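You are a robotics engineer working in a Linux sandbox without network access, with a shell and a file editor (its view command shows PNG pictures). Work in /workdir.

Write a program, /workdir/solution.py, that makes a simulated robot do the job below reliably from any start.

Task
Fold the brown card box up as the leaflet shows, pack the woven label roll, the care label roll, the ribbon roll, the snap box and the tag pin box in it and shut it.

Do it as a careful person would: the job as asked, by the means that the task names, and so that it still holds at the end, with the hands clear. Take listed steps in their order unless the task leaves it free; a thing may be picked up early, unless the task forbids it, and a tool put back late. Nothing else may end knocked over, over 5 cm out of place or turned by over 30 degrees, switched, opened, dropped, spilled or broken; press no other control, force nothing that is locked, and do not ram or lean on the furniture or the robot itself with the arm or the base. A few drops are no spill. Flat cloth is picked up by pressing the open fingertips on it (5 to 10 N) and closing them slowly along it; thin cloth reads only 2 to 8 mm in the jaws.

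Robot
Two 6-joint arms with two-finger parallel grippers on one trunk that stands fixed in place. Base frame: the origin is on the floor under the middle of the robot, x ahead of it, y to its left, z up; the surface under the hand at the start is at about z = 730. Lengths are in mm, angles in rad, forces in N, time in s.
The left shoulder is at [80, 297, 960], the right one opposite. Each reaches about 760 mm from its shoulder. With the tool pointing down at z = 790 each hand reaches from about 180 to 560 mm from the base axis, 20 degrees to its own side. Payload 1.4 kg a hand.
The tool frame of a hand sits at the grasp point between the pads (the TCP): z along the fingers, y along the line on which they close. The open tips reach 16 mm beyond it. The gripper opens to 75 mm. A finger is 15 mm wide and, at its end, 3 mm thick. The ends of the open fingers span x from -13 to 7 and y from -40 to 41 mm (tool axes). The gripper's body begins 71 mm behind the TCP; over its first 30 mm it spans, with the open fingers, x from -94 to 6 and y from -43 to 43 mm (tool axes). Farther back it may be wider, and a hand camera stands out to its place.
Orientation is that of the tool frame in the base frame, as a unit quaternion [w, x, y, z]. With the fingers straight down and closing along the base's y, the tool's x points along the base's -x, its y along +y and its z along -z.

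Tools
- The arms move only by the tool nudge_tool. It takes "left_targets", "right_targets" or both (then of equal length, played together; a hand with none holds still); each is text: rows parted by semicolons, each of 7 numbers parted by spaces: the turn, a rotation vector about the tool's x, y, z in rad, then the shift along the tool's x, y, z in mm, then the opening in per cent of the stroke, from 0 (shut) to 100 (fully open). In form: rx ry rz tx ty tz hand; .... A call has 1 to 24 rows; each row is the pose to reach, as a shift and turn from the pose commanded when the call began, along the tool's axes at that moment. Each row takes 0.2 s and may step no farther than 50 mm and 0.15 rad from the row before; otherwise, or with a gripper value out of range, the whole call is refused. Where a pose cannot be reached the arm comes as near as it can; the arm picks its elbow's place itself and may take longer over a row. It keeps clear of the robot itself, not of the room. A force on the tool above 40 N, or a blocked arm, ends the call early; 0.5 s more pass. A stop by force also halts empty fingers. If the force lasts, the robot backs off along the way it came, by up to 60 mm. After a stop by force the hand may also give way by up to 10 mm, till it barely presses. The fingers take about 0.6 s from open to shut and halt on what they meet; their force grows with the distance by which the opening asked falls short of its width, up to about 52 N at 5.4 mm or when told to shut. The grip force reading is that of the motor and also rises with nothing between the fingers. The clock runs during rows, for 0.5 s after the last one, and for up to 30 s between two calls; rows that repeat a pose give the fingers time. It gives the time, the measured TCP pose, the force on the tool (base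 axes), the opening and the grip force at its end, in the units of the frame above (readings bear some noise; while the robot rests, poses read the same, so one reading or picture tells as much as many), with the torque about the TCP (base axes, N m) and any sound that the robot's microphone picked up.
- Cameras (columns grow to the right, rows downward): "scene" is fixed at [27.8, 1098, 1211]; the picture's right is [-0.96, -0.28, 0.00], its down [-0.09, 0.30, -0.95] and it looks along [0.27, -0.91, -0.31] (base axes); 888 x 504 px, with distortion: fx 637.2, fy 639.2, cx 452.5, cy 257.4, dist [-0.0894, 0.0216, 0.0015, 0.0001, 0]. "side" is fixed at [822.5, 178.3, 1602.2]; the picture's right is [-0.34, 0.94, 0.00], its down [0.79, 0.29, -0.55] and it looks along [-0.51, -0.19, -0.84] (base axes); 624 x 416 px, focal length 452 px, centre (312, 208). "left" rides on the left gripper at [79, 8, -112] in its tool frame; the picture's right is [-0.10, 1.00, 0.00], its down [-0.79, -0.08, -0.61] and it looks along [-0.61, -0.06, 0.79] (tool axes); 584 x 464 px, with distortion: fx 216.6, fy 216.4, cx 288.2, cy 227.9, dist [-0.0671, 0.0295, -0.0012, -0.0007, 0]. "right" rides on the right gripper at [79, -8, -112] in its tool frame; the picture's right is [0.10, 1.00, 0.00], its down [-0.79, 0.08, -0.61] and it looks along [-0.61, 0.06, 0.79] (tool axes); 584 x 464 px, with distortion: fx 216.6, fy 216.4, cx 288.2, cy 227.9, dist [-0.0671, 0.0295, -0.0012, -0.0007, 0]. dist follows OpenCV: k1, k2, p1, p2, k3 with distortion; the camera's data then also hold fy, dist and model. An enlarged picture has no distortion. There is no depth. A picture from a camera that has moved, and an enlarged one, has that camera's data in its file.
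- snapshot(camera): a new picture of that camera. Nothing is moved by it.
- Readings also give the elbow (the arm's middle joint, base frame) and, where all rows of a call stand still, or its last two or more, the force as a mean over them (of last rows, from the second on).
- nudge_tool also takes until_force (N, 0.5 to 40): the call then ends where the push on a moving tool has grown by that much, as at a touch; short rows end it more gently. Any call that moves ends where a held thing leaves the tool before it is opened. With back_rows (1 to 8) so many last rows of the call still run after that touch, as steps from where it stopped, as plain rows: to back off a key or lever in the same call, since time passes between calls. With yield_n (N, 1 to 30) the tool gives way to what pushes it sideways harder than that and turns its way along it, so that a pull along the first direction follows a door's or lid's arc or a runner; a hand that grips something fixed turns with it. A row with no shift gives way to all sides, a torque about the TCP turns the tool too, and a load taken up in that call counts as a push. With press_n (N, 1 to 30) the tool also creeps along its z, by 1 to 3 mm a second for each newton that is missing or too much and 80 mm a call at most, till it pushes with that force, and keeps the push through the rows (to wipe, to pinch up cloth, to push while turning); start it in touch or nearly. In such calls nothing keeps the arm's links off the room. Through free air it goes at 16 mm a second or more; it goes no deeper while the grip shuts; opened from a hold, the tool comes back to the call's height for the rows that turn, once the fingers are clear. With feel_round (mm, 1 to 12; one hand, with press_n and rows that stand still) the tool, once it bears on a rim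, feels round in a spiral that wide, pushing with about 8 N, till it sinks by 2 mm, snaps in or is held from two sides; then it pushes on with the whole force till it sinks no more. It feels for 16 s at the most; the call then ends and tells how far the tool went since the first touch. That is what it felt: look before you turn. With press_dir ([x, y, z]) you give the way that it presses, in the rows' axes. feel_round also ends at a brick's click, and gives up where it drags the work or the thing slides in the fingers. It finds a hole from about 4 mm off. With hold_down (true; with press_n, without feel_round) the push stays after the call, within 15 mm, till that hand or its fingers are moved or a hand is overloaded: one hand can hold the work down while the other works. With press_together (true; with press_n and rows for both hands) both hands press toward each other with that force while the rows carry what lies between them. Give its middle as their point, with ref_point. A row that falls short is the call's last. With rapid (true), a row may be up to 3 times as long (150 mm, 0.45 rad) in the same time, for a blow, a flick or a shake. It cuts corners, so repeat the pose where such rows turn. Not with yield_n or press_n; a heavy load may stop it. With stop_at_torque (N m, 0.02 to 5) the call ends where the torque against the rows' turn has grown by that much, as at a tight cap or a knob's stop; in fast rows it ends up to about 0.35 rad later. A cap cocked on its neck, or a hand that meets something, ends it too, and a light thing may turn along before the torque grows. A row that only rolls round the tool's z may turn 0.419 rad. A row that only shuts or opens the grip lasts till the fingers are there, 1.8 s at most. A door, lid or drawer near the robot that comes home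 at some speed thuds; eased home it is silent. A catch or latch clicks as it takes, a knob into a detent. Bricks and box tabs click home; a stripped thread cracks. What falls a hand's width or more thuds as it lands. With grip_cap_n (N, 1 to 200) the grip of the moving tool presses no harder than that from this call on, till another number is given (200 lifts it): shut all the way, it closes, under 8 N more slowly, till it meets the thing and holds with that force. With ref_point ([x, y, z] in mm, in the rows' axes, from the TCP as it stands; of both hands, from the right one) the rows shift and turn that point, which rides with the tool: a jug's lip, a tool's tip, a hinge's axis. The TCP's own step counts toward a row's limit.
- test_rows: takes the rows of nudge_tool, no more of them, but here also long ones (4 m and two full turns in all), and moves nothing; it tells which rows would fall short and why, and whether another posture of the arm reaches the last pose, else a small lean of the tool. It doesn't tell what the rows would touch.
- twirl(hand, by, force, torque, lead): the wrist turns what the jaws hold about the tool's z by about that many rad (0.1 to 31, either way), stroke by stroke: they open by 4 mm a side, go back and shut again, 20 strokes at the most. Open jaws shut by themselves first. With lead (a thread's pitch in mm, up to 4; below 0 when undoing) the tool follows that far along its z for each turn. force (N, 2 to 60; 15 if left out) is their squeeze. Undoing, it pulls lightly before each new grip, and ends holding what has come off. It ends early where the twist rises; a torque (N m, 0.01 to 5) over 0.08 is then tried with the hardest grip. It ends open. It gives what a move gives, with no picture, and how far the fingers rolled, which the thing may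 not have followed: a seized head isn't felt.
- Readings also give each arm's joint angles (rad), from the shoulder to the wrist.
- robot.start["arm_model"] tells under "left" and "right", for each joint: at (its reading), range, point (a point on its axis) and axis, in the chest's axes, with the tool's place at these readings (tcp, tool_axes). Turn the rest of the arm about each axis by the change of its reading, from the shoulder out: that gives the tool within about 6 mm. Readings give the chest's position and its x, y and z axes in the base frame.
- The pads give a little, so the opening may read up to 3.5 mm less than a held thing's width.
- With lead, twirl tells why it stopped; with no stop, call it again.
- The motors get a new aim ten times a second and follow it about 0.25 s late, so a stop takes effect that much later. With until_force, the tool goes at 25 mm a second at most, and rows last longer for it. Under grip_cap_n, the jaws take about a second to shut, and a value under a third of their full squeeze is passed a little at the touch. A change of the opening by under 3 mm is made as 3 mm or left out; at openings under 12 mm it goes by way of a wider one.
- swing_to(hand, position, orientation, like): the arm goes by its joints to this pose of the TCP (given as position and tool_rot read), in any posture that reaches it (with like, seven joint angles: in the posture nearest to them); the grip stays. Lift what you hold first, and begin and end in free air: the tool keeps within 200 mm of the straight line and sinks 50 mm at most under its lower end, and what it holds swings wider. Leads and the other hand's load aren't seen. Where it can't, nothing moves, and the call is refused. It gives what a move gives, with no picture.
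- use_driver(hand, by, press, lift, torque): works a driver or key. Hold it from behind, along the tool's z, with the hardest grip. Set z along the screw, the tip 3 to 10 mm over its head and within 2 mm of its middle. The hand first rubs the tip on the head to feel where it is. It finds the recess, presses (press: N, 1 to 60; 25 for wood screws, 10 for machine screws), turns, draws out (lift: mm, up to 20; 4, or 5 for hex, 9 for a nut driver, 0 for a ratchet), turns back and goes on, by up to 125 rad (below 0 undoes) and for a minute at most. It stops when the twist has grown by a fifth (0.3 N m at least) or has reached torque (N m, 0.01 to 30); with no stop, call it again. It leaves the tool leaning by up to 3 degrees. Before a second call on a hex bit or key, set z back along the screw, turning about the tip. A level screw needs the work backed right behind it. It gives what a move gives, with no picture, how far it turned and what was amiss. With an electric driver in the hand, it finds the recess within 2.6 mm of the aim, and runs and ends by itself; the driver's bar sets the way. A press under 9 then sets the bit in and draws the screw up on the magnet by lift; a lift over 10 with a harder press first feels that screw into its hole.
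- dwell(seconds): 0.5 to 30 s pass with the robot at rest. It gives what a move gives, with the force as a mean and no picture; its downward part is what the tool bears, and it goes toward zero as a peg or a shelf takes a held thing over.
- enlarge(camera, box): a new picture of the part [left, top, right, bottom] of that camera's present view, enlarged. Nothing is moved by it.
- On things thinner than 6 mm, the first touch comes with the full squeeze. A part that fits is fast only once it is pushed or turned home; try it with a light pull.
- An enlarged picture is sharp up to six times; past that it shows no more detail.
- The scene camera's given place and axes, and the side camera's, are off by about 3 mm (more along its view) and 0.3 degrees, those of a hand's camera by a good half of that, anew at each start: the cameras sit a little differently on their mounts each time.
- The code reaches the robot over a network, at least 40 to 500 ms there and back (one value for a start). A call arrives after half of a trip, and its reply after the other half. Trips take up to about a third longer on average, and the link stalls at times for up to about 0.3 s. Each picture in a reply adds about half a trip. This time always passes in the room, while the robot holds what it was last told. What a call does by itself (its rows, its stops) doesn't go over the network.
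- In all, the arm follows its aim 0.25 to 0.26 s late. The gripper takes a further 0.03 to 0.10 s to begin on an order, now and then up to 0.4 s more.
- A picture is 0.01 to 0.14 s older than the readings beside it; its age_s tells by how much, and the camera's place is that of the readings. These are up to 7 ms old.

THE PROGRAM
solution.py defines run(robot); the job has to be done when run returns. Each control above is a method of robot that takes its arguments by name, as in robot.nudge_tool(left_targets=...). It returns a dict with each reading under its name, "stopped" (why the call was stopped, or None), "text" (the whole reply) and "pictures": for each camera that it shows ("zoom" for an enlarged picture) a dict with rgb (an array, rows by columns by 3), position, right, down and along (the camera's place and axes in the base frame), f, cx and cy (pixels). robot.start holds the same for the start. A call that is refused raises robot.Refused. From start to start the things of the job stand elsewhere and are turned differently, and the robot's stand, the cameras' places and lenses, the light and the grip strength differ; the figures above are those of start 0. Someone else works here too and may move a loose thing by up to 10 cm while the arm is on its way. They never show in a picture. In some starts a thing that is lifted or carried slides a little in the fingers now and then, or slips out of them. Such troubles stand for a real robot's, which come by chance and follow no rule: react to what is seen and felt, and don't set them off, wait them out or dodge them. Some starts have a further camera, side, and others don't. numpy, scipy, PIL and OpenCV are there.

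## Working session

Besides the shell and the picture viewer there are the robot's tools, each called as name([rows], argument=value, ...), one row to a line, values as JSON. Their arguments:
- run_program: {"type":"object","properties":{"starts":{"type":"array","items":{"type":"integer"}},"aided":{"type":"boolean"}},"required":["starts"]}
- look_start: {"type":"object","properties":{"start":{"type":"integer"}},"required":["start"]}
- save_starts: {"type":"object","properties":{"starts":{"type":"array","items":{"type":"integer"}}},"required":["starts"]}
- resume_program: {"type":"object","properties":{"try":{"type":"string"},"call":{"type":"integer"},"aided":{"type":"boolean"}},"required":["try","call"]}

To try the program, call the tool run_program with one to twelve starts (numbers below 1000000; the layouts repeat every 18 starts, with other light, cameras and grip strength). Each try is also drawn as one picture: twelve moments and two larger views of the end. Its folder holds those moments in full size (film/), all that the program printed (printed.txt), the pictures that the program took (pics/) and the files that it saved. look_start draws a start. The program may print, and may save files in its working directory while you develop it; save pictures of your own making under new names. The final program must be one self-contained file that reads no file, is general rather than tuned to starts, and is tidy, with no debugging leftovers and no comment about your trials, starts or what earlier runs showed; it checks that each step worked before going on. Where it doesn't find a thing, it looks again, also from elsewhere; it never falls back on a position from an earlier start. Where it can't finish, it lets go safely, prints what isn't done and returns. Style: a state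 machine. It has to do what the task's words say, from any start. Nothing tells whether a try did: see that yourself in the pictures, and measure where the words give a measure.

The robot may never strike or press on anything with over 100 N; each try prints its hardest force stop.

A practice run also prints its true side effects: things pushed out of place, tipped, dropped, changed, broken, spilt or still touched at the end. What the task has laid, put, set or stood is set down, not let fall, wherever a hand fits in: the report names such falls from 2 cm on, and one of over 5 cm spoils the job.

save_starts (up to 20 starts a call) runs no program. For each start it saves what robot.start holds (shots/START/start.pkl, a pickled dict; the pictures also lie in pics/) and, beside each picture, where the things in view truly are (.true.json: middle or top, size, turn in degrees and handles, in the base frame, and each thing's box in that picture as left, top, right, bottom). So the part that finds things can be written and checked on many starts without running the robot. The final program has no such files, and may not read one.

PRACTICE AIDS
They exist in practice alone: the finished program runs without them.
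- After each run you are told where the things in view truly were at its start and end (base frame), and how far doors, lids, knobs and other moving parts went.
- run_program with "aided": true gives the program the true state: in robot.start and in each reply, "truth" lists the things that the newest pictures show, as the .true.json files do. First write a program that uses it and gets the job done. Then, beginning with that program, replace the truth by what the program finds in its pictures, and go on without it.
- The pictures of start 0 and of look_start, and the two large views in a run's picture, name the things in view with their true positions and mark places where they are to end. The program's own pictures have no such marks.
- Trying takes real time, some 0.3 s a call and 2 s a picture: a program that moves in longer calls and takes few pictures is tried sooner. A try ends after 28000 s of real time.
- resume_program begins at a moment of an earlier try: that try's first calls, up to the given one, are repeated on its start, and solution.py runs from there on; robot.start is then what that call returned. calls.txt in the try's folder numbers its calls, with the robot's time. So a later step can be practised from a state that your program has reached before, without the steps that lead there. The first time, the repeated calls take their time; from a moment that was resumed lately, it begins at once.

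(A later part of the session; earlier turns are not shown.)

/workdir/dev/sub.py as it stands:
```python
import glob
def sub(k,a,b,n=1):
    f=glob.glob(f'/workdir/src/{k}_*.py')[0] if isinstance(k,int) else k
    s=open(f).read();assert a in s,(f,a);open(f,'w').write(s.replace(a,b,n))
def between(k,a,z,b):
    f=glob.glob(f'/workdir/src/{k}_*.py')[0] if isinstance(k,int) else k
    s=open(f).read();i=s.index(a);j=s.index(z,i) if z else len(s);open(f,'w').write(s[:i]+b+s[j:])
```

```bash
cd /workdir && cat src/6_folding.py
```

```text
"§ Folding"
"# A grip says where along a crease a hand works, how it leans along the crease (a tangent), which of its two possible rolls it has, and how far it tilts to get under a panel's edge."
Grip=namedtuple('Grip','station lean roll tilt',defaults=[0])
"# For a panel that is prised off the table: its depth, the moment that folds it (N mm), and the places along its crease to work at."
Leaf=namedtuple('Leaf','depth moment stations')
LEAVES={'right side':Leaf(45.2,250,(-25,0,25)),'left side':Leaf(45.2,250,(-25,0,25)),'right wing':Leaf(36.5,195,(0,13,26)),'left wing':Leaf(36.5,195,(0,-13,-26)),'flap':Leaf(36.7,230,(-55,-25,0,25,55))}
LEANS=(-0.3,-0.15,0,0.15,0.3)
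def grips(stations,leans=LEANS,tilts=(0,)): return[Grip(*values) for values in product(stations,leans,(1,-1),tilts)]
def grip_cost(grip): return 80*grip.lean**2+abs(grip.station)/15
def finger(crease,grip,x,z,force=None,width=0,tilt=0,outer=False):
    """The step that puts one fingertip's inner edge at (x, z) in a crease's frame, pushing with force (x, z).

    The finger is the one nearer to the parent panel's middle, or else the outer one.
    """
    along=unit([tilt,grip.lean,-1]);closing=unit(np.array([1,0,0])-along*along[0])
    edge=np.array([x,grip.station,z+6*abs(grip.lean)]);centre=edge+closing*width/2*(-1 if outer else 1)
    pose=crease@axes_frame(grip.roll*closing,along,centre-16*along)
    force=None if force is None else crease[:3,:3]@[force[0],0,force[1]]
    return Step(pose,width,force,apply(crease,[x,grip.station,z]))
def astride(crease,grip,angle,depth,width,offset=0):
    """The step with the jaws astride a panel that stands at an angle, the TCP at depth from its crease."""
    c,s=cos_sin(angle);normal=np.array([-s,0,c])
    centre=depth*np.array([c,0,s])+[0,grip.station,0]+offset*normal
    return Step(crease@axes_frame(grip.roll*normal,-unit([c,grip.lean,s]),centre),width)
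LAG=np.array([7,7,0.05])
def slide_box(cell,goal):
    """Slide and turn the box towards a pose, with one fingertip pressed on each of its ends."""
    belief=cell.belief;flat=belief.angle('front')<4
    fronts=product((-55,0,55),(-140,) if flat else(-20,15));backs=product((-45,0,45),(165,200))
    ends=[(list(fronts),9 if flat else 6),(list(backs),9 if flat else 12)]
    def way(choice,start,end,n):
        spot,hand,out,side,force=choice;poses=np.linspace(start,end,n)
        return[pressing(leaning(hand,apply(box_frame(pose),[*spot,HALF_CARD]),out,MIRROR[hand]*side),force) for pose in poses]
    def key_steps(choice):
        steps=way(choice,start,end,2);return steps+[steps[0].up(60)]
    start=belief.part('box');change=np.r_[goal[:2]-start[:2],wrap(goal[2]-start[2])];obstacles=belief.standing()
    change+=np.clip(change/3,-LAG,LAG)
    for part in(1,0.6,0.3):
        end=start+part*change;options=[[],[]]
        for found,(spots,force) in zip(options,ends):
            spots=[spot for spot in spots if min(apply(box_frame(pose),[*spot,0])[0] for pose in(start,end))>cell.near_edge+10]
            for hand in HANDS:
                choices=[c for c in product(spots,[hand],(0,0.25,0.5),(0,0.25),[force]) if cell.rate(hand,key_steps(c)[::2],obstacles)[0]>3]
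                found+=cell.options(choices,key_steps,lambda c:abs(c[0][0])/10+(10*c[2]+5*c[3])-abs(c[0][1])/10,(),[hand])
            found.sort(key=lambda option:-option.value)
        if all(found and found[0].slack>5 for found in options): break
    choices={option.hand:option.choice for option in cell.team(*options)[:2]}
    cell.travel({hand:key_steps(choice)[-1] for hand,choice in choices.items()});cell.look(*HANDS)
    start=belief.part('box');n=int(max(np.hypot(*(end-start)[:2])/14,abs(end-start)[2]/0.06))+3
    ways={hand:way(choice,start,end,n) for hand,choice in choices.items()};drag={}
    cell.move_both({hand:[steps[0].up(10),steps[0].slack(),steps[0]] for hand,steps in ways.items()},hold=1)
    for hand,steps in ways.items():
        run=tip_of(steps[-1].pose)-tip_of(steps[0].pose);drag[hand]=0.42*choices[hand][-1]*run/max(np.linalg.norm(run),25)
    cell.move_both({hand:[step.adding(drag[hand]) for step in steps[1:]] for hand,steps in ways.items()},150,hold=1)
    for _ in range(3):
        lags={hand:(tip_of(ways[hand][-1].pose)-tip_of(cell.pose(hand)))[:2] for hand in HANDS}
        if max(map(np.linalg.norm,lags.values()))<9: break
        for hand in HANDS:
            give=compliance(hand,cell.joints(hand),tip_of(cell.pose(hand)))[:2,:2]
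            drag[hand][:2]+=0.8*np.linalg.solve(give,lags[hand])
            drag[hand]*=min(1,0.7*choices[hand][-1]/np.linalg.norm(drag[hand]))
        cell.move_both({hand:[ways[hand][-1].adding(drag[hand])] for hand in HANDS},hold=1)
    release={}
    for hand in HANDS:
        pose=raised(cell.pose(hand),ways[hand][-1].pose[2,3]-cell.pose(hand)[2,3]);press=pressing(pose,choices[hand][-1])
        cell.wanted[hand]=cell.wanted[hand]._replace(q=belief.motor_angles(hand,pose))
        release[hand]=[press,press,press.slack(),press.up(10),press.up(65)]
    cell.move_both(release);belief.expect('box',end-np.clip((end-start)/4,-LAG,LAG),LAG)
def tow_box(cell,goal):
    """Take the locked front wall by its faces, and draw the box to a pose."""
    belief=cell.belief;wall=inverse(belief.box())@belief.crease('front');start=belief.part('box')
    def at(grip,pose,width): return astride(box_frame(pose)@wall,grip,90,41,width,3)
    def key_steps(grip): return[step for pose in(start,goal) for step in(at(grip,pose,34),at(grip,pose,34).up(50))]
    goal=np.r_[goal[:2],start[2]+wrap(goal[2]-start[2])];choices=grips((-30,0,30),(-0.5,-0.25,0,0.25,0.5))
    plan=cell.best(cell.options(choices,key_steps,lambda grip:30*grip.lean**2+abs(grip.station)/10,np.zeros((0,3))))
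    hand,grip=plan.hand,plan.choice
    cell.approach(hand,at(grip,start,34),height=50);start=belief.part('box')
    cell.move(hand,[at(grip,start,34)],hold=1);cell.move(hand,[at(grip,start,0)],hold=5,grip_cap_n=20)
    if cell.opening(hand)<3: raise Trouble('the front wall was missed')
    cell.move(hand,[at(grip,pose,0) for pose in np.linspace(start,goal,4)[1:]],70,0.3)
    end=at(grip,goal,34);end=end._replace(pose=cell.creep(hand,end._replace(width=0))@end.pose)
    cell.move(hand,[end]*4+[end.up(60)]);belief.expect('box',goal,LAG)
def prise(cell,name):
    """Break a flat panel's crease: one finger stands on its parent, the other lifts the panel's edge."""
    belief=cell.belief;crease=belief.crease(name);depth,_,stations=LEAVES[name]
    inset=min(25,66-depth);pinch=13 if name in SIDES else 15 if name in WINGS else 18;pivot=11
    def stand(grip,tilt,width,jaws,press=0,share=0,z=HALF_CARD):
        step=finger(crease,grip,-inset,z,(-min(4,pinch/4) if press and not jaws else 0,-press),width,np.tan(np.radians(tilt)))
        point=apply(crease,[share*width-inset,grip.station+6*np.sign(grip.lean),0])
        return step._replace(width=jaws,point=point)
    def key_steps(grip): return[stand(grip,-2,OPEN,OPEN,PRESS,0.2),stand(grip,12,62,62,PRESS),stand(grip,-2,OPEN,OPEN,z=55)]
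    choices=grips(stations+(-48,48)*(name in SIDES),(-0.25,-0.15,-0.07,0,0.07,0.15,0.25))
    plan=cell.best(cell.options(choices,key_steps,lambda grip:abs(grip.station)/15+90*abs(grip.lean),cell.obstacles()))
    hand,grip=plan.hand,plan.choice;level=-2.6-cell.variety*cell.random.uniform(0,0.15)
    cell.approach(hand,stand(grip,level,OPEN,OPEN),height=55);crease=belief.crease(name)
    crease=cell.creep(hand,stand(grip,level,OPEN,OPEN,z=10))@crease
    cell.move(hand,[stand(grip,level,OPEN,OPEN),stand(grip,level,OPEN,OPEN,6,0.4)],40,hold=1)
    crease=belief.crease(name);cell.move(hand,[stand(grip,level,OPEN,OPEN,PRESS,0.4)],40,hold=1)
    held=False
    for again in(True,False):
        cell.move(hand,[stand(grip,level,inset+depth,0,PRESS,0.45)],40,hold=4,grip_cap_n=9)
        cell.move(hand,[stand(grip,level,inset+depth,0,PRESS,0.2)],40,hold=1,grip_cap_n=pinch)
        caught=cell.opening(hand);inset=float(np.clip(caught-depth,15,38))
        rock=[stand(grip,tilt,caught-tilt/4,0,PRESS) for tilt in np.linspace(level,pivot,5)[1:]]
        cell.move(hand,rock,60,0.4,hold=2);holds=cell.opening(hand)>max(depth+3,caught-10);held|=holds
        opened=rock[-1]._replace(width=OPEN)
        if not(again and holds and inset<OPEN-depth-7): break
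        cell.move(hand,[opened,stand(grip,pivot,OPEN,OPEN,PRESS),stand(grip,level,OPEN,OPEN,PRESS,0.4)],40,0.2,hold=1)
    away=[opened,opened._replace(force=opened.force/2),stand(grip,pivot,OPEN,OPEN,5),stand(grip,pivot,OPEN,OPEN,z=10),stand(grip,0,OPEN,OPEN,z=60)]
    cell.move(hand,away,90,0.4);belief.expect(name,7*held,5)
    return held
def bend(cell,name,final):
    """Push a prised panel over to an angle, or flat on its parent, while the other hand holds the box."""
    belief=cell.belief;crease=belief.crease(name);depth,moment,stations=LEAVES[name]
    bite=7.5 if name in SIDES else 10;reach=depth-bite;first=max(0,belief.angle(name));width=OPEN if first<40 else 50;flatten=final>150
    def at(grip,x,z,force=None):
        return finger(crease,grip,x,z,force,width,-np.interp(x/depth,[0.4,0.9],[0.12,grip.tilt]),outer=True)
    def heave(grip,angle):
        """While the panel is low, it is friction on its edge that takes it up."""
        c,s=cos_sin(angle);push=np.interp(angle,[15,35],[1.6,1.2]);lift=(min(1,(angle-first+2)/14)-push*s)/c
        return at(grip,depth*c,low+depth*(s-cos_sin(first)[1]),moment/depth*np.array([-push,lift]))
    def arc(grip,angle):
        m=moment*(1 if first<25 else np.clip((angle-first+15)/(0.67*first+25),0.1,1));c,s=cos_sin(angle)
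        if angle<90:
            push=m*np.interp(angle,[10,50,78,90],[1.45/depth,1/depth,0.8/depth,0.8/reach])
            return at(grip,depth*c+HALF_CARD*s,min(depth*s-min(bite,9),reach),(-push,0.3*m/depth*c))
        push=m/reach*np.interp(angle,[90,120,150],[0.82,0.7,0.3])
        return at(grip,reach*c+HALF_CARD*s,reach*s-HALF_CARD*c,(-push,m/reach*c))
    def angle_at(point):
        x,_,z=apply(inverse(crease),point)
        return np.degrees(np.arccos(min(1,(x-1.2)/depth)) if x>1.2 else np.arctan2(max(z,1),x)+HALF_CARD/reach)
    def flat(grip,angle=165,force=24,slant=14):
        c,s=cos_sin(slant);return arc(grip,angle).slack().adding(force*(1 if name in SIDES else 0.8)*crease[:3,:3]@[-s,0,-c])
    def key_steps(grip):
        return[heave(grip,first) if first<25 else at(grip,outside,low,(-7,0)),arc(grip,100),at(grip,10,85),flat(grip) if flatten else arc(grip,final+25)]
    c,s=cos_sin(first);outside,low=max(0,depth*c)+9,-HALF_CARD if first<25 else min(depth*s-bite-2,reach-1)
    moving=[NAMES[i] for i in CARRIED[name]];obstacles=cell.obstacles(skip=moving)
    choices=grips(stations,tilts=(0.12,0.2) if first<25 else(0.12,))
    workers=cell.options(choices,key_steps,lambda grip:grip_cost(grip)-25*grip.tilt,obstacles)
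    if name=='flap': spots={(x,y):(170-y)/2 for x in(-55,-30,0,30,55) for y in(130,150,170)}
    else:
        sideways={-50:0,50:0,**({-85:12,85:12} if name in SIDES else{})}
        spots={tuple(apply(inverse(belief.box())@crease,[-x,y,0])[:2]):cost for x in(95,130,165) for y,cost in sideways.items()}
    helpers=cell.holders(spots,obstacles,moment/depth*crease[:3,0],cost_of=spots.get)
    worker,helper,_=cell.team(workers,helpers);hand,grip=worker.hand,worker.choice
    hold_down=cell.approach(hand,at(grip,outside,low),pressing(helper.choice[0]));crease=belief.crease(name)
    cell.descend(hand,[at(grip,outside,low+8*(first<25))],hold_down)
    if first<25:
        touch=at(grip,outside,low,(0,-5));cell.move(hand,[touch.slack(),touch._replace(force=touch.force/2),touch],20,hold=1)
        crease=raised(crease,np.clip(cell.reached(hand,touch)[2]-touch.point[2]+0.5,-6,6))
        shove=[at(grip,outside-9,low,(-part*moment/depth,-2.5)) for part in(0.5,1,1.6,1.6)]
        cell.braced(hand,shove+[heave(grip,angle) for angle in np.arange(first,36,2.5)],hold_down,speed=30)
    target=min(final,122 if name in SIDES else 145);angle=swing(cell,hand,hold_down,crease,lambda angle:arc(grip,angle),angle_at,max(first,35),target)
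    away=[at(grip,0,depth+8 if angle>110 else reach),at(grip,30,depth+5),at(grip,30,85)]
    if flatten and angle>target-15:
        presses=[flat(grip,133,8,40)]*(name in SIDES)+[flat(grip,143,12,27),flat(grip,150,23,21),flat(grip,165,24,13)]
        cell.braced(hand,presses,hold_down,speed=12,hold=5);angle=168
        away=[at(grip,-reach,6),at(grip,-0.6*reach,reach)]+away
    cell.braced(hand,away,hold_down);cell.let_go(OTHER[hand])
    belief.expect(name,max(first,sprung_back(angle)),6)
def sprung_back(angle): return 0.6*(angle-10)
def swing(cell,hand,hold_down,crease,arc,angle_at,angle,final):
    """Swing a panel along an arc, pushing the harder the more it lags. Returns the angle that it reached."""
    extra=np.zeros(2);goal=angle
    def directions(angle):
        c,s=cos_sin(max(angle,75));return crease[:3,:3]@np.array([[-s,c],[0,0],[c,s]])
    for _ in range(int((final-angle)/20)+7):
        previous,goal=goal,min(final,max(angle+20,goal-5))
        way=np.linspace(max(min(previous,goal),angle),goal,4)[1:]
        cell.braced(hand,[arc(a).adding(directions(a)@extra) for a in way],hold_down,speed=60)
        step=arc(goal);point=cell.reached(hand,step);angle=angle_at(point)
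        if angle>final-7: break
        axes=directions((angle+goal)/2);give=axes.T@compliance(hand,cell.joints(hand),point)@axes
        change=np.linalg.solve(give,axes.T@(step.point-point))*[1,0.5*(angle>35)]
        extra=np.clip(extra+change,[-6,-2.5],[6,2.5])
    return angle
"# Points on the shut fingers, from the middle of their tips."
SHUT_FINGERS=np.array([(6-t*(12+0.85*d),y*(1.5+0.14*d),-d) for d in range(0,57,8) for t in(0,0.25,0.5,0.75,1) for y in(1,-1)])
def fold_ear(cell,name,final):
    """Sweep an ear of a standing side inwards with shut fingers, lifting it so that it clears the floor."""
    belief=cell.belief;crease=belief.crease(name);depth=58 if 'front' in name else 52;reach=depth-11
    sx,sy=(1 if 'right' in name else -1),(-1 if 'front' in name else 1)
    upright=belief.crease(name,{PANELS[name].parent:90});first=belief.angle(name)
    def contact(choice,angle,crease):
        """Rotation and tip of the hand, the ear's normal, how the push would tip the side, and its lever."""
        R=rot_z(choice[1]*np.radians(angle)*sx*sy)@choice[0];c,s=cos_sin(angle)
        outward,normal=crease[:3,:3]@[c,0,s],crease[:3,:3]@[-s,0,c];up=np.sign(crease[2,1])*crease[:3,1]
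        points=SHUT_FINGERS@R.T;lever,lead,height=reach+points@outward,points@normal,11+points@up
        touching=(lever<depth+2)&(height<46-np.maximum(0,lever-depth+20)/2)
        front=lead[touching].max();touching&=lead>front-0.7
        tip=crease[:3,3]+reach*outward-12*up-normal*(front+HALF_CARD);tip[2]=max(tip[2],TABLE+11)
        return R,tip,normal,c*(height/np.maximum(lever,5))[touching].max(),lever[touching].min()
    def at(choice,angle,force=0,gap=0):
        R,tip,normal=contact(choice,angle,crease)[:3];lift=np.interp(angle,[-5,25,70,120],[0,1,1,0])*UP
< truncated lines 195-215 >
...tolerance=7,most=5,tries=2,speed=50);cell.stay(hand,2)
    cell.move(hand,[at(choice,115,1),at(choice,85),at(choice,55),at(choice,55).up(60)]);cell.let_go(OTHER[hand])
    belief.expect(name,sprung_back(final+5),6);belief.loosen(PANELS[name].parent,4)
def set_panel(cell,name,to,leave):
    """Take a standing panel by its faces, tilt it to one angle and leave it at another."""
    belief=cell.belief;crease=belief.crease(name);first=np.clip(belief.angle(name),75,100);depth=LEAVES[name].depth-19
    def key_steps(grip):
        start=astride(crease,grip,first,depth,34);return[start,astride(crease,grip,to,depth,3),start.up(55)]
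    choices=grips(LEAVES[name].stations,(-0.5,-0.25,0,0.25,0.5))
    plan=cell.best(cell.options(choices,key_steps,lambda grip:30*grip.lean**2+abs(grip.station)/10,cell.obstacles(skip=[name])))
    hand,grip=plan.hand,plan.choice
    cell.approach(hand,astride(crease,grip,first,depth,34),height=55);crease=belief.crease(name)
    def at(angle,width,down=0): return astride(crease,grip,angle,depth,width).adding(-down*UP)
    cell.move(hand,[at(first,34)],hold=1)
    cell.move(hand,[at(first,0)]*4+[at(to,0,2)]*3,150,grip_cap_n=20)
    cell.move(hand,[at(leave,0,1)]*2+[at(leave,30)]*3+[at(leave,30).up(60)],100)
    belief.expect(name,leave-2,3);belief.loosen('box',[6,6,0.03])
def plan_front(cell,key_steps,rows,counter):
    crease=cell.belief.crease('front');obstacles=cell.obstacles(skip=FRONT_WALL)
    workers=cell.options(grips((-15,0,15)),key_steps,lambda grip:abs(grip.station)/5+120*abs(grip.lean),obstacles)
    worker,helper,_=cell.team(workers,cell.holders(product((-35,0,35),rows),obstacles,counter*crease[:3,0]))
    return worker.hand,worker.choice,pressing(helper.choice[0])
def lift_front(cell,fully):
    """Push on the edge of the flat front wall: a little way to break its creases, or fully upright."""
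    belief=cell.belief;crease=belief.crease('front');span,lift,shove=95.5,4.1,10.5
    def at(grip,x,z,force=None): return finger(crease,grip,x,z,force,60,-0.12,outer=True)
    def chord(grip,angle,push):
        c,s=cos_sin(angle);return at(grip,(span-1)*c,(span-1)*s-HALF_CARD,(-push,(lift*min(1,angle/17)-push*s)/c))
    def arc(grip,angle):
        c,s=cos_sin(angle);return at(grip,(span-1)*c+2*s,0.9*(span-1)*s-4,(-lift*(1.7-0.6*s),0.3*lift*c))
    def key_steps(grip): return[at(grip,span,0,(-7,0)),arc(grip,90) if fully else chord(grip,25,shove),at(grip,span+8,60)]
    hand,grip,hold_down=plan_front(cell,key_steps,(30,45),4)
    hold_down=cell.approach(hand,at(grip,span+9,0),hold_down);crease=belief.crease('front')
    cell.descend(hand,[at(grip,span+9,8),at(grip,span+9,0,(0,-2))],hold_down)
    cell.braced(hand,[at(grip,span,0,(-5,-2))],hold_down,0.8,30,hold=1)
    if fully:
        cell.move(hand,[arc(grip,angle) for angle in range(6,61,3)],60)
        cell.follow(hand,[[arc(grip,angle) for angle in angles] for angles in((68,76,84),(88,92))],5,14);cell.stay(hand,5)
        cell.move(hand,[arc(grip,75),at(grip,55,72),at(grip,85,70),at(grip,85,125)],100)
    else:
        way=[chord(grip,angle,shove) for angle in[*np.linspace(2,25,13)]+[25]*5]
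        cell.move(hand,[at(grip,span,0,(-shove,-1))]*3+way+[chord(grip,25,8)],60)
        cell.move(hand,[chord(grip,17,6),chord(grip,8,3),at(grip,span+12,8),at(grip,span+14,60)])
    cell.let_go(OTHER[hand])
    for name in FRONT_WALL: belief.expect(name,48 if fully and name=='front' else 1,5 if fully else 2)
    for name in SIDES+EARS[:2]: belief.loosen(name,3*fully)
def front_point(angles,depth,offset=0):
    """A point (x, z) at some depth on the inner wall, and that wall's normal."""
    c,s=cos_sin(np.cumsum(angles));normal=np.array([-s[2],c[2]])
    return np.array([45,6.7,depth])@np.c_[c,s]-offset*normal,normal
def roll_front(cell):
    """Roll the inner wall over the ears, pinch it to the front wall and push its tabs home.

    Returns whether they clicked.
    """
    belief=cell.belief;crease=belief.crease('front');front,top,inner=(belief.angle(name) for name in FRONT_WALL)
    def at(grip,x,z,force=None,width=50,tilt=0): return finger(crease,grip,x,z,force,width,-tilt)
    def on(grip,angles,force,width=50):
        (x,z),normal=front_point(angles,32,2);push=normal if sum(angles)<180 else unit(normal+[0,-1])
        tilt=np.interp(sum(angles),[60,100,130,175,220],[0,0.25,0.25,0,-0.08])
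        return at(grip,x+2*max(0,-normal[0]),z,force*push,width,tilt)
    outside=max(front_point((front,top,inner),47,2)[0][0],45*cos_sin(front)[0])+12
    low=front_point((front,top,inner),30)[0][1];bent=max(top+10,15)
    def key_steps(grip):
        return[at(grip,outside,low),on(grip,(91,max(bent,30),8),9.5),on(grip,(91,90,40),14,36),at(grip,outside,low+45)]
    hand,grip,hold_down=plan_front(cell,key_steps,(20,38),3)
    hold_down=cell.approach(hand,at(grip,outside,low),hold_down,45);crease=belief.crease('front')
    cell.descend(hand,[at(grip,outside,low)],hold_down,3*crease[:3,0])
    start,end=np.array([front,top,inner]),np.array([91,bent,inner+6])
    cell.move(hand,[on(grip,start+t*(end-start),4.8*min(1,0.3+t)) for t in np.linspace(0,1,9)],60)
    cell.move(hand,[on(grip,(91,angle,inner+8),8) for angle in np.linspace(bent,90,7)],40)
    cell.move(hand,[on(grip,(91,92,max(30,inner)),8,42)],30,hold=1,grip_cap_n=25)
    cell.clicks=0
    for width in(32,26,22,18,15,12,9,6):
        cell.move(hand,[at(grip,2.5-width,np.interp(width,[9,18,32],[14,17,24]),(0,-7),width,-0.08)],30,hold=2)
    for push,squeeze in((15,15),(15,11),(18,9),(20,8)):
        if cell.clicks<2: cell.move(hand,[at(grip,-7,14,(0,-push),9,-0.08)._replace(width=6)],hold=3,grip_cap_n=squeeze)
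    cell.move(hand,[at(grip,-7,14,None,9,-0.08)._replace(width=6)],hold=1)
    cell.move(hand,[at(grip,-18,14,None,30)]*4+[at(grip,-18,75,None,30)])
    latched=cell.clicks>0
    if latched:
        seat=pressing(at(grip,-3.3,47,None,0).pose,20)
        cell.move(hand,[seat.up(28)],hold=2);cell.move(hand,[seat.up(2),seat.slack()],60,hold=1)
        cell.move(hand,[seat._replace(force=seat.force*part) for part in(0.25,0.5,0.75,1)],hold=3);cell.let_go(hand)
        for name,angle in zip(FRONT_WALL+SIDES+EARS[:2],(89.4,86,93,89.8,89.8,89.6,89.6)): belief.expect(name,angle,0.7)
    else:
        for name,angle in zip(FRONT_WALL,(52,48,15)): belief.expect(name,angle,8)
    cell.let_go(OTHER[hand])
    return latched
def lift_back(cell):
    """Lift the lid by a wing, so that the back wall's crease takes a set."""
    belief=cell.belief;highest=54
    def at(choice,angle,width=0):
        name,tilt,roll=choice;lid=min(0.55*angle,4);axes=belief.crease('back')[:3,:3]
        centre=apply(belief.crease(name,{'back':angle,'lid':lid}),[0,0,24])
        c,s=cos_sin(tilt+0.36*(angle+lid));pose=axes_frame(roll*axes[:,1],axes@[s,0,-c],centre)
        c,s=cos_sin(angle+lid-15)
        return Step(pose,width,4.2*min(1,angle/12)*axes@[-s,0,c],centre)
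    def key_steps(choice): return[at(choice,0,30),at(choice,highest,30),at(choice,0,30).up(50)]
    workers=[]
    for name in WINGS:
        later=belief.standing({'back':highest,'lid':8},[name])
        found=cell.options(product([name],(-15,0,10),(1,-1)),key_steps,lambda choice:abs(choice[1])/5,cell.obstacles(skip=[name]))
        workers+=[option for option in found if cell.rate(option.hand,key_steps(option.choice)[1:2],later)[0]>0]
    helpers=cell.holders(product((-55,-30,0,30,55),(-25,5)),cell.obstacles())
    worker,helper,_=cell.team(sorted(workers,key=lambda option:-option.value),helpers);hand,choice=worker.hand,worker.choice
    hold_down=cell.approach(hand,at(choice,0,34),pressing(helper.choice[0]),55)
    cell.descend(hand,[at(choice,0,34)],hold_down);cell.move(hand,[at(choice,0)],hold=3,grip_cap_n=18)
    cell.move(hand,[at(choice,angle) for angle in np.linspace(4,highest,15)],hold=2)
    rest=at(choice,sprung_back(highest),34).slack()
    cell.move(hand,[at(choice,0.75*highest),rest._replace(width=0),rest,rest,rest,rest.back(45)]);cell.let_go(OTHER[hand])
    belief.expect('back',27,6);belief.expect('lid',0,3);belief.expect(choice[0],90,3)
def press_lid(cell):
    """Press a lid home whose flap and wings are inside."""
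    belief=cell.belief;height=apply(belief.crease('flap'),[-20,0,-HALF_CARD])[2]-TABLE-HALF_CARD
    plan=cell.best(cell.holders(product((-20,0,20),(-40,)),cell.obstacles(),z=height));hand=plan.hand
    over=pressing(plan.choice[0]);cell.approach(hand,over,height=50);home=pressing(raised(over.pose,46.6-height),18)
    cell.move(hand,[over.up(3),home.slack(),home],40,hold=4);cell.let_go(hand)
    for name,angle in(('back',88),('lid',92),('flap',87)): belief.expect(name,angle,2)
def lid_point(back,lid,depth,offset=HALF_CARD):
    """A point (x, z) at some depth on the lid's outside in the back crease's frame, and the lid's normal."""
    c,s=cos_sin(back+lid);normal=np.array([-s,c])
    return 45.1*np.array(cos_sin(back))+depth*np.array([c,s])-offset*normal,normal
class Lid:
    """The steps with which one hand pushes the lid over and the other one tucks in its flap."""
    def __init__(self,cell):
        self.cell=cell;self.back,self.lid,self.flap=(cell.belief.angle(name) for name in('back','lid','flap'))
        self.bowed=self.lid+0.7*(15+0.67*self.lid)*(self.lid<25)
    def push(self,grip,back,lid,moment,gap=0,more=(0,0)):
        """On the lid's outside; past upright the jaws open, so that the rear finger backs the back wall."""
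        crease=self.cell.belief.crease('back')
        if back+lid<75:
            (x,z),normal=lid_point(back,lid,123);force=moment/123*unit(normal*[1,0.5])*(1+0.8*normal[1])
            return finger(crease,grip,x+gap-1,z-27,force,0,-0.35)
        over=np.clip((back+lid-100)/27,0,1);depth=100-30*over;(x,z),normal=lid_point(back,lid,depth)
        force=moment/depth*(normal-[0,0.45*abs(normal[0])*over])*[1-0.4*over,1]+more
        return finger(crease,grip,x+gap+3,z,force,OPEN*over,-0.35-0.23*over)
    def rise(self,grip):
        angles=np.linspace(self.back,90,int((90-self.back)/4)+2);shares=np.minimum(1,(angles-self.back+6)/(0.67*self.back+15))
        return[self.push(grip,back,self.lid+share*(self.bowed-self.lid),300*share) for back,share in zip(angles,shares)]
    def tuck(self,grip,lid,flap,gap=0):
        c,s=cos_sin(90+lid+flap);normal=np.array([-s,c])
        x,z=lid_point(90,lid,123,0)[0]+24*np.array([c,s])-(HALF_CARD+gap)*normal
        force=7*np.clip((flap-self.flap+8)/(0.67*self.flap+18),0,1)*(gap==0)
        return finger(self.cell.belief.crease('back'),grip,x-3,max(z,49),force*normal,0,0.45)
    def hold_down(self,grip,force=20):
        """On top of the front wall, leaning away from the lid."""
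        return finger(self.cell.belief.crease('back'),grip,-129.5,46.5,(0,-force),0,0.55)
    def take_up(self,shutting):
        """Plan both hands, hover, look and come down. Returns the pushing hand and both grips."""
        cell=self.cell;counter=5*cell.belief.crease('back')[:3,0]
        def pushes(grip):
            steps=[self.push(grip,self.back,self.lid,0,12),self.push(grip,90,self.bowed,300)]
            return[self.push(grip,90,88,370,0,(0,-12)),self.push(grip,90,37,370)]*shutting+steps
        def holds(grip):
            steps=[self.tuck(grip,66,self.flap,14),self.tuck(grip,68,105),self.tuck(grip,77,105)]
            return[self.hold_down(grip).adding(counter)]+steps*shutting
        leans=(-0.3,0,0.3);swept=[cell.obstacles({'back':91,'lid':lid},FRONT_WALL) for lid in((30,50) if shutting else(15,))]
        workers=cell.options(grips((-60,-30,0,30,60),leans),pushes,grip_cost,cell.obstacles(skip=COVER),alone=int(shutting))
        worker,helper,_=cell.team(workers,cell.options(grips((-40,-20,0,20,40),leans),holds,grip_cost,np.vstack(swept)))
        hand,grip,hold=worker.hand,worker.choice,helper.choice
        cell.travel({hand:self.push(grip,self.back,self.lid,0,25).up(70),OTHER[hand]:self.hold_down(hold).up(55)});cell.look(*HANDS)
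        cell.descend(hand,[self.push(grip,self.back,self.lid,0,gap) for gap in(20,4)],self.hold_down(hold))
        cell.braced(hand,self.rise(grip),self.hold_down(hold),1.8)
        return hand,grip,hold
    def raise_back(self):
        """Stand the back wall up. It leans out again until the lid holds it."""
        cell=self.cell;hand,grip,hold=self.take_up(False);cell.stay(hand,5)
        clear=self.push(grip,44,8,0,22)
        cell.braced(hand,[self.push(grip,70,8,150),self.push(grip,50,6,0),clear,clear.up(70)],self.hold_down(hold),1.8,100)
        cell.let_go(OTHER[hand]);cell.belief.expect('back',46,4);cell.belief.expect('lid',1,3)
    def shut(self):
        """Push the lid over, bend its flap in behind the front wall, and press it home."""
        cell=self.cell;belief=cell.belief;hand,grip,hold=self.take_up(True);helper=OTHER[hand]
        for first,last,share,press in((self.bowed,30,1.2,20),(max(34,self.bowed),50,1,15)):
            if first<last:
                way=[self.push(grip,90,lid,345) for lid in np.linspace(first,last,6)]
                cell.braced(hand,way,self.hold_down(hold,press),share,60)
        cell.move(helper,[self.hold_down(hold,2),self.hold_down(hold).up(8),self.tuck(hold,66,self.flap,30)])
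        inward=belief.crease('back')[:3,0];ways={hand:-UP,helper:inward};extra=dict.fromkeys(HANDS,0)
        def steer(lids,flaps,tries):
            """Both hands go on together, and each makes up for its lag."""
            for attempt in range(tries):
                steps={hand:[self.push(grip,90,lid,320).adding(-extra[hand]*UP) for lid in lids]}
                if flaps:
                    steps[helper]=[self.tuck(hold,*angles).adding(extra[helper]*inward) for angles in zip(lids,flaps)]
                    steps[hand]=[push.adding(-0.8*(tuck.force@inward)*inward) for push,tuck in zip(*steps.values())]
                cell.move_both({side:way[-1:] if attempt else way for side,way in steps.items()},50,hold=1)
                lags={side:(way[-1].point-cell.reached(side,way[-1]))@ways[side] for side,way in steps.items()}
                if max(map(abs,lags.values()))<2.5: break
                for side,lag in lags.items(): extra[side]=np.clip(extra[side]+np.clip(0.3*lag,-2.5,2.5),-5,6)
        steer((54,58,62,66),None,3)
        belief.expect('back',90.5,1);belief.expect('lid',66,4)
        cell.settle_on([cell.snapshot(helper)],0.2)
        cell.move(helper,[self.tuck(hold,66,self.flap,gap) for gap in(14,3)],60)
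        steer([66]*4,[*np.linspace(self.flap,94,4)],2);steer((67,68),(100,105),3);steer((71,74,77,79),(106,106,105,103),2)
        away=[self.tuck(hold,79,95,8),self.tuck(hold,75,90,20),self.tuck(hold,75,90,40).up(40)]
        pushes=[self.push(grip,90,lid,340,0,(0,-down)) for lid,down in((80,4),(84,8),(91,14))]
        cell.move_both({helper:away,hand:pushes},50,hold=5)
        free=Step(frame(p=4*belief.crease('back')[:3,0])@cell.aim(hand))
        cell.move(hand,[free,free.back(20),free.back(90)],50)
        for name,angle in(('back',88),('lid',92),('flap',87)): belief.expect(name,angle,2)
```

```bash
cd /workdir && cat src/8_job.py; cat e.sh build.py; ls dev
```

```text
"§ The job"
class GiveUp(Exception):
    """A step has failed too often."""
WINDOWS={**dict.fromkeys(SIDES,(83,125)),**dict.fromkeys(EARS[:2],(65,110)),**dict.fromkeys(EARS[2:],(86,125)),**dict.fromkeys(WINGS,(87,125)),'flap':(50,150)}
"# Where the box lies for each stage: its least x, its least distance from the table's edge, how far it lies to the side that its front faces, and by how many degrees its lid is turned away from the robot. Panels on the robot's side need table under their edges."
STAGES={'near side':(400,150,25,4),'walls':(372,48,42,5),'front':(374,55,12,4),'near wing':(395,97,105,15),'cover':(382,55,92,-3),'contents':(380,70,25,4)}
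class Job:
    """The state machine. Each state makes one move, checks its outcome and names the state to go on with."""
    def __init__(self,robot):
        self.cell=Cell(robot);self.belief=self.cell.belief
        self.tries=Counter();self.prised=set();self.in_doubt=();self.stage=None;self.state=self.survey
    def run(self):
        shaken=False
        while self.state:
            try:
                if shaken: self.recover()
                shaken=False;self.state=self.state()
            except Trouble as trouble:
                print(f'{self.state.__name__}: {trouble}');shaken=True
                self.attempt('get past '+self.state.__name__,16)
    def attempt(self,what,limit):
        """Count a try at something. Later tries choose more freely among the ways to do it."""
        self.cell.variety=min(12,5*self.tries[what]);self.tries[what]+=1
        if self.tries[what]>limit: raise GiveUp(f'could not {what}')
    def recover(self):
        self.cell.withdraw()
        if self.state!=self.survey and not self.cell.hold: self.check_creases()
    def work_on(self,*creases):
        """Mark creases as unknown until they have been measured again."""
        self.in_doubt=creases
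    def check_creases(self):
        self.cell.observe(*self.in_doubt);self.in_doubt=()
    def is_set(self,name): return WINDOWS[name][0]<=self.belief.angle(name)<=WINDOWS[name][1]
    def nearest_first(self,names): return sorted(names,key=lambda name:self.belief.crease(name)[0,3])
    def work_pose(self,stage):
        """Where the box is to lie for a stage, turned the way that is nearer to how it lies now."""
        cell=self.cell;least_x,from_edge,y,turn=STAGES[stage];x=max(least_x,cell.near_edge+from_edge)
        if np.cos(self.belief.part('box')[2])<0: return np.array([x,y,np.radians(180+turn)])
        return np.array([x,min(-y,cell.left_bound-290),np.radians(-turn)])
    def position(self,stage):
        """Bring the box to its place for a stage. Once there, it may drift farther while the work goes well."""
        goal=self.work_pose(stage);leeway=1.7 if stage==self.stage and not self.cell.variety else 1
        for _ in range(5):
            x,y,turn=self.belief.part('box')-goal;near=stage.startswith('near')
            if -13*leeway<x<(12+18*near)*leeway and abs(y)<20*leeway and abs(wrap(turn))<0.1*leeway: break
            if self.make_room([goal],CLEAR-12): continue
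            (tow_box if self.belief.angle('top')>75 else slide_box)(self.cell,goal);self.cell.observe();leeway*=1.15
        self.stage=stage
    def zone(self,goals):
        """Points on the table that the box covers on its way to some poses."""
        start=self.belief.part('box');points=fold_points(panel_frames(self.belief.angles()),FACE_PANEL,FACE_POINT)[::2]
        changes=[np.r_[goal[:2]-start[:2],wrap(goal[2]-start[2])] for goal in goals]
        poses=[start+t*change for change in changes for t in np.linspace(0,1,6)]
        return np.vstack([apply(box_frame(pose),points)[:,:2] for pose in poses or[start]])
    def in_the_way(self,goals,margin):
        zone=self.zone(goals);gaps={name:cdist([place[:2,3]],zone).min() for name,place in self.cell.items.items()}
        return sorted((name for name in gaps if gaps[name]<margin),key=lambda name:-self.cell.items[name][0,3])
    def make_room(self,goals,margin):
        """Move one item that is in the way to a free spot. Returns whether there was any."""
        names=self.in_the_way(goals,margin)
        if names: self.attempt(f'move the {names[0]} aside',7);self.set_aside(names[0],self.zone(goals))
        return bool(names)
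    def spare_places(self,name,origin,zone):
        folded={**dict.fromkeys(CREASES,90),'back':46,'lid':0,'flap':65}
        later=apply(box_frame(self.work_pose('contents'))@inverse(self.belief.box()),self.belief.standing(folded))
        return spare_places(self.cell,name,origin[:2,3],zone,np.r_[later,self.cell.obstacles(skip=[name,*NAMES])])
    def set_aside(self,name,zone):
        spare=self.spare_places(name,self.cell.items[name],zone);hold,_=plan_hold(self.cell,name,spare)
        if hold is None: raise Trouble(f'no way to move the {name} was found')
        set_down(self.cell,pick_up(self.cell,hold),spare)
    def tend_items(self):
        """Set down an item that a trouble has left in a hand, and look for those that are lost."""
        cell=self.cell
        if cell.hold and is_held(cell,cell.hold):
            hold=cell.hold;start=cell.aim(hold.hand)@inverse(hold.at(frame(),0).pose)
            fits_in=self.state==self.pack and best_place(cell,hold,None)[0]>-3 and self.tries['get past pack']%3
            set_down(cell,start,None if fits_in else self.spare_places(hold.name,start,self.zone([self.work_pose('contents')])))
        cell.hold=None;lost=[name for name in ITEMS if name not in cell.places()]
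        if lost and(missing:=search(cell,lost)): raise Trouble(f'the {missing[0]} was not found')
    def survey(self):
        """Find the blank and the items, and learn the arms' errors from views of the blank."""
        cell,belief=self.cell,self.belief;self.attempt('find the box and the items',4)
        pictures=[cell.snapshot(camera) for camera in('scene',*HANDS)]
        belief.forget();belief.expect('box',belief.locate(pictures)[0],[25,25,0.1])
        for picture in pictures: belief.align(picture)
        if not cell.calibrate(): return self.survey
        blank=apply(belief.box(),RIM_POINT)
        self.tend_items();items=np.array([place[:2,3] for place in cell.items.values()])
        cell.near_edge=blank[:,0].min()+25;cell.far_bound=max(items[:,0].max()+45,630)
        cell.right_bound=min(items[:,1].min(),-360)-70;cell.left_bound=max(items[:,1].max()+60,blank[:,1].max()+20,230)
        return self.clear
    def clear(self):
        """Move items that lie where the blank is to be folded."""
        self.tend_items()
        return self.clear if self.make_room([self.work_pose('near side'),self.work_pose('walls')],CLEAR) else self.sides
    def raise_leaf(self,name,final,stage):
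        self.attempt(f'fold the {name}',10);self.tend_items();self.position(stage);self.work_on(*(NAMES[i] for i in CARRIED[name]))
        if self.belief.angle(name)>=20 or name in self.prised:
            self.prised.discard(name);bend(self.cell,name,final);self.check_creases();return
        if not prise(self.cell,name): self.check_creases()
        if self.belief.angle(name)>4.5: self.prised.add(name)
        self.work_on()
    def sides(self):
        for name,stage in zip(self.nearest_first(SIDES),('near side','walls')):
            if not self.is_set(name): self.raise_leaf(name,170,stage);return self.sides
        return self.ears
    def ears(self):
        """Turn the four ears in, and leave the sides upright."""
        for name in EARS:
            if not self.is_set(name) and self.tries[f'fold the {name}']<4:
                self.attempt(f'fold the {name}',4);self.position('walls');self.work_on(name,PANELS[name].parent)
                fold_ear(self.cell,name,140 if 'front' in name else 160);self.check_creases()
                return self.ears
        for name in SIDES:
            if not 85<self.belief.angle(name)<96 and not self.tries[f'right the {name}']:
                self.attempt(f'right the {name}',3);self.work_on(name);set_panel(self.cell,name,95,90);self.check_creases()
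                return self.ears
        return self.front
    def front(self):
        """Raise the front wall, and roll it over the ears until its tabs click."""
        cell=self.cell;self.attempt('lock the front wall',8);self.position('front');self.work_on(*FRONT_WALL)
        if self.belief.angle('front')<20: lift_front(cell,False);lift_front(cell,True)
        elif roll_front(cell): self.work_on();self.check_creases();return self.cover
        self.check_creases()
        return self.front
    def cover(self):
        """Crease the lid's wings and its flap."""
        for name,final,stage in zip((*self.nearest_first(WINGS),'flap'),(170,170,125),('near wing','cover','cover')):
            if not self.is_set(name): self.raise_leaf(name,final,stage);return self.cover
        return self.back
    def back(self):
        angle=self.belief.angle('back')
        if angle>38: return self.pack
        self.attempt('raise the back wall',7);self.position('contents');self.work_on('back','lid')
        if angle<15: lift_back(self.cell)
        else: Lid(self.cell).raise_back()
        self.check_creases()
        return self.back
    def pack(self):
        """Put the next item in its slot, by way of a nearer spot if need be, and look into the box."""
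        cell=self.cell;self.tend_items()
        name=next((name for name in ITEMS if name not in cell.packed or not fits(name,cell.packed[name])),None)
        if name is None: return self.shut
        self.attempt(f'pack the {name}',9);self.position('contents');hold,slack=plan_hold(cell,name)
        if slack<2 and name in cell.items and self.tries[f'pack the {name}']%3: self.set_aside(name,self.zone([]));return self.pack
        if hold is None: raise Trouble(f'no way to pack the {name} was found')
        set_down(cell,pick_up(cell,hold),None);self.check_contents()
        return self.pack
    def check_contents(self):
        cell=self.cell;names=list(cell.packed);pictures=cell.observe()
        finds=[spot_items(cell,picture,names,self.belief.box()[:3,3],(110,110)) for picture in pictures]
        for name in names:
            cell.forget(name);seen=[found[name] for found in finds if name in found]
            if seen: cell.note(name,max(seen,key=lambda find:find[0])[1])
    def gape(self): return 180-self.belief.angle('back')-self.belief.angle('lid')
    def shut(self):
        self.attempt('shut the lid',6);self.position('contents');self.work_on('back','lid','flap')
        if self.gape()<17 and self.belief.angle('flap')>75: press_lid(self.cell)
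        else: Lid(self.cell).shut()
        return self.check
    def check(self):
        """Let the card settle with the hands off, and see that the lid has stayed down."""
        self.cell.travel(dict.fromkeys(HANDS));self.cell.call('dwell',seconds=5);self.check_creases()
        if self.gape()>(3 if self.tries['shut the lid']<3 else 6) or self.belief.angle('flap')<75: return self.shut
        self.cell.travel(dict.fromkeys(HANDS))
        return None
    def abandon(self,reason):
        """Let go safely and tell what is left to do."""
        with suppress(Trouble): self.cell.withdraw()
        with suppress(Trouble):
            if self.cell.hold: self.tend_items()
        with suppress(Trouble): self.cell.travel(dict.fromkeys(HANDS))
        unpacked=', '.join(name for name in ITEMS if name not in self.cell.packed) or 'nothing'
        print(f'Not done: {reason} (state {self.state.__name__}). The box is not shut. Still to pack: {unpacked}.')
def run(robot):
    job=Job(robot)
    try: job.run()
    except GiveUp as reason: job.abandon(reason)
    else: print('The box is folded, packed and shut.')
#!/bin/bash
# edit src with python on stdin (sub/between available), then rebuild
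cd /workdir; python3 -c "exec(open('dev/sub.py').read());import sys;exec(sys.stdin.read())" && python3 build.py "$@"
"""python3 build.py [dev key=value ...]: join src/*.py into solution.py (tidy; with dev, hooks are appended)."""
import ast,glob,re,sys,io,tokenize,textwrap
W=110
class Fix(ast._Unparser):
    def visit_BinOp(s,n):
        if isinstance(n.op,ast.Pow) and isinstance(n.right,ast.Constant):
            with s.require_parens(ast._Precedence.POWER,n):
                s.set_precedence(ast._Precedence.POWER.next(),n.left);s.traverse(n.left);s.write('**');s.traverse(n.right)
        else: super().visit_BinOp(n)
    def visit_Return(s,n):
        s.fill('return')
        if n.value:
            s.write(' ')
            if isinstance(n.value,ast.Tuple) and len(n.value.elts)>1: s.items_view(s.traverse,n.value.elts)
            else: s.traverse(n.value)
    def visit_Assign(s,n):
        if isinstance(n.value,ast.Tuple) and isinstance(n.targets[0],ast.Tuple):
            s.fill();s.items_view(s.traverse,n.targets[0].elts);s.write(' = ');s.items_view(s.traverse,n.value.elts)
        else: super().visit_Assign(n)
    def visit_Call(s,n):
        if len(n.args)==1 and not n.keywords and isinstance(n.args[0],ast.GeneratorExp):
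            s.set_precedence(ast._Precedence.ATOM,n.func);s.traverse(n.func);s.traverse(n.args[0])
        else: super().visit_Call(n)
def toks(t):
    d=0;out=[]
    try:
        for k in tokenize.generate_tokens(io.StringIO(t).readline):
            if k.type==tokenize.OP and k.string in ')]}': d-=1
            out.append((k,d))
            if k.type==tokenize.OP and k.string in '([{': d+=1
    except tokenize.TokenError: pass
    return out
def pieces(t):
    T=toks(t);top=[k for k,d in T if d==0]
    if any(k.string=='for' for k in top):
        f=[k.start[1] for k in top if k.string=='for'][0];c=[k.start[1] for k in top if k.string in('for','if') and k.start[1]>=f];kind='for'
    elif any(k.string==',' and k.type==tokenize.OP for k in top): c=[k.end[1] for k in top if k.string==',' and k.type==tokenize.OP];kind=','
    else:
        kind='op';c=[]
        for ops in(('if','else'),('or',),('and',),('+','-'),('&','|'),('*','@','/')):
            c=[k.start[1] for k in top if k.string in ops and t[k.start[1]-1:k.start[1]]==' ' and t[k.end[1]:k.end[1]+1]==' ']
            if c: break
    return [t[a:b].strip() for a,b in zip([0]+c,c+[len(t)]) if t[a:b].strip()],kind
def inner(t,ind):
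    if len(ind+t)<=W: return [ind+t]
    P,kind=pieces(t)
    if len(P)==1: return wrapline(t,ind,True)
    if kind==',' and max(map(len,P))<24: 
        out=[ind+P[0]]
        for p in P[1:]:
            if len(out[-1])+1+len(p)<=W: out[-1]+=' '+p
            else: out.append(ind+p)
        return out
    if kind==',' and not P[-1].endswith(',') and not P[-1].startswith('*'): P[-1]+=','
    return [l for p in P for l in([ind+p] if len(ind+p)<=W else inner(p,ind) if len(pieces(p.rstrip(','))[0])>1 and kind!=',' else wrapline(p,ind,True))]
def wrapline(t,ind,nested=False):
    if len(ind+t)<=W: return [ind+t]
    T=toks(t);pairs=[];a=None
    for k,d in T:
        if d==0 and k.type==tokenize.OP and k.string in '([{': a=k.end[1]
        if d==0 and k.type==tokenize.OP and k.string in ')]}': pairs.append((a,k.start[1]))
    good=[p for p in pairs if len(ind)+p[0]<=W and len(ind)+len(t)-p[1]<=W and p[1]-p[0]>len(t)*.45]
    m=None if nested else re.match(r'(return |(?:el)?if |while |[\w.,\[\] ]+? [-+*&|]?= )(.*?)(:?)$',t)
    if not good and m: return [ind+m[1]+'(']+inner(m[2],ind+'    ')+[ind+')'+m[3]]
    good=good or [p for p in pairs if p[1]>p[0]]
    if not good: return [ind+t]
    a,b=max(good,key=lambda p:p[1]-p[0]);return [ind+t[:a]]+inner(t[a:b],ind+'    ')+[ind+t[b:]]
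def tidy(src):
    out=[];doc=False;prev=''
    for line in Fix().visit(ast.parse(src)).split('\n'):
        t=line.strip();ind=line[:len(line)-len(line.lstrip())];q=t.count('"""')
        if doc or q: out.append(line);doc^=q==1;prev=t if not doc else prev;continue
        if not t: continue
        m=re.match(r'''['"]([§#]) (.*)['"]$''',t);head=t.startswith(('def ','class ','@'))
        top=[l for l in out if l and not l.startswith((' ',')',']','}','#'))]
        last=out[-1] if out else ''
        if m and m[1]=='§': out+=['','','# '+'-'*(W-2),'# '+m[2],'# '+'-'*(W-2)];continue
        if last.startswith('# -'): out+=['','']if head else ['']
        elif last.strip().startswith(('@','#')): pass
        elif not ind and(head or top and top[-1].startswith(('def ','class '))): out+=['','']
        elif head and not last.endswith(':'): out.append('')
        elif head and last.strip().startswith('class'): pass
        elif ind and closed(out,ind): out.append('')
        elif not ind and(m or t.startswith('import ') and(last.endswith('"""') or t=='import cv2') or last.startswith('from scipy') and not t.startswith('from')): out.append('')
        out+=[ind+'# '+l for l in textwrap.wrap(m[2],W-2-len(ind))] if m else wrapline(t,ind)
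    return '\n'.join(out)+'\n'
def closed(out,ind):
    """a nested def has just ended"""
    if len(out[-1])-len(out[-1].lstrip())<=len(ind) and not out[-1].strip().startswith((')',']','}')): return False
    for l in out[::-1]:
        if l.strip() and len(l)-len(l.lstrip())<=len(ind) and not l.strip().startswith((')',']','}')): return l.startswith(ind+'def ')
def source(): return ''.join(open(f).read() for f in sorted(glob.glob('/workdir/src/*.py')))
if __name__=='__main__':
    src=source();t=tidy(src)
    strip=lambda s:re.sub(r"Expr\(value=Constant\(value=['\"][§#] .*?['\"]\)\), ",'',ast.dump(ast.parse(s)))
    assert strip(src)==strip(t),'format changed the code'
    open('/workdir/dev/prog.py','w').write(t)
    if 'dev' in sys.argv: t+='\nOPT=%r\n'%dict(a.split('=',1) for a in sys.argv[2:])+open('/workdir/dev/tail.py').read()
    if len(sys.argv)>1: open('/workdir/solution.py','w').write(t)
    print(t.count('\n'),'lines; long:',[i+1 for i,l in enumerate(tidy(src).split('\n')) if len(l)>W])
L.sh
L2.sh
__pycache__
caps_fit.py
core.py
dry.py
dryall.sh
first.py
fp.py
fric_fit.py
hooks.py
itest.py
kin.py
layouts.py
log.sh
mload.py
mtest.py
off.py
ops.py
ops2.py
plan.py
prog.py
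scan.py
selfcoll_fit.py
sub.py
t_items.py
tail.py
top.py
vis.py
x_block.py
x_direct.py
x_left.py
x_lid.py
x_prise.py
x_zoom.py
xp.py
```

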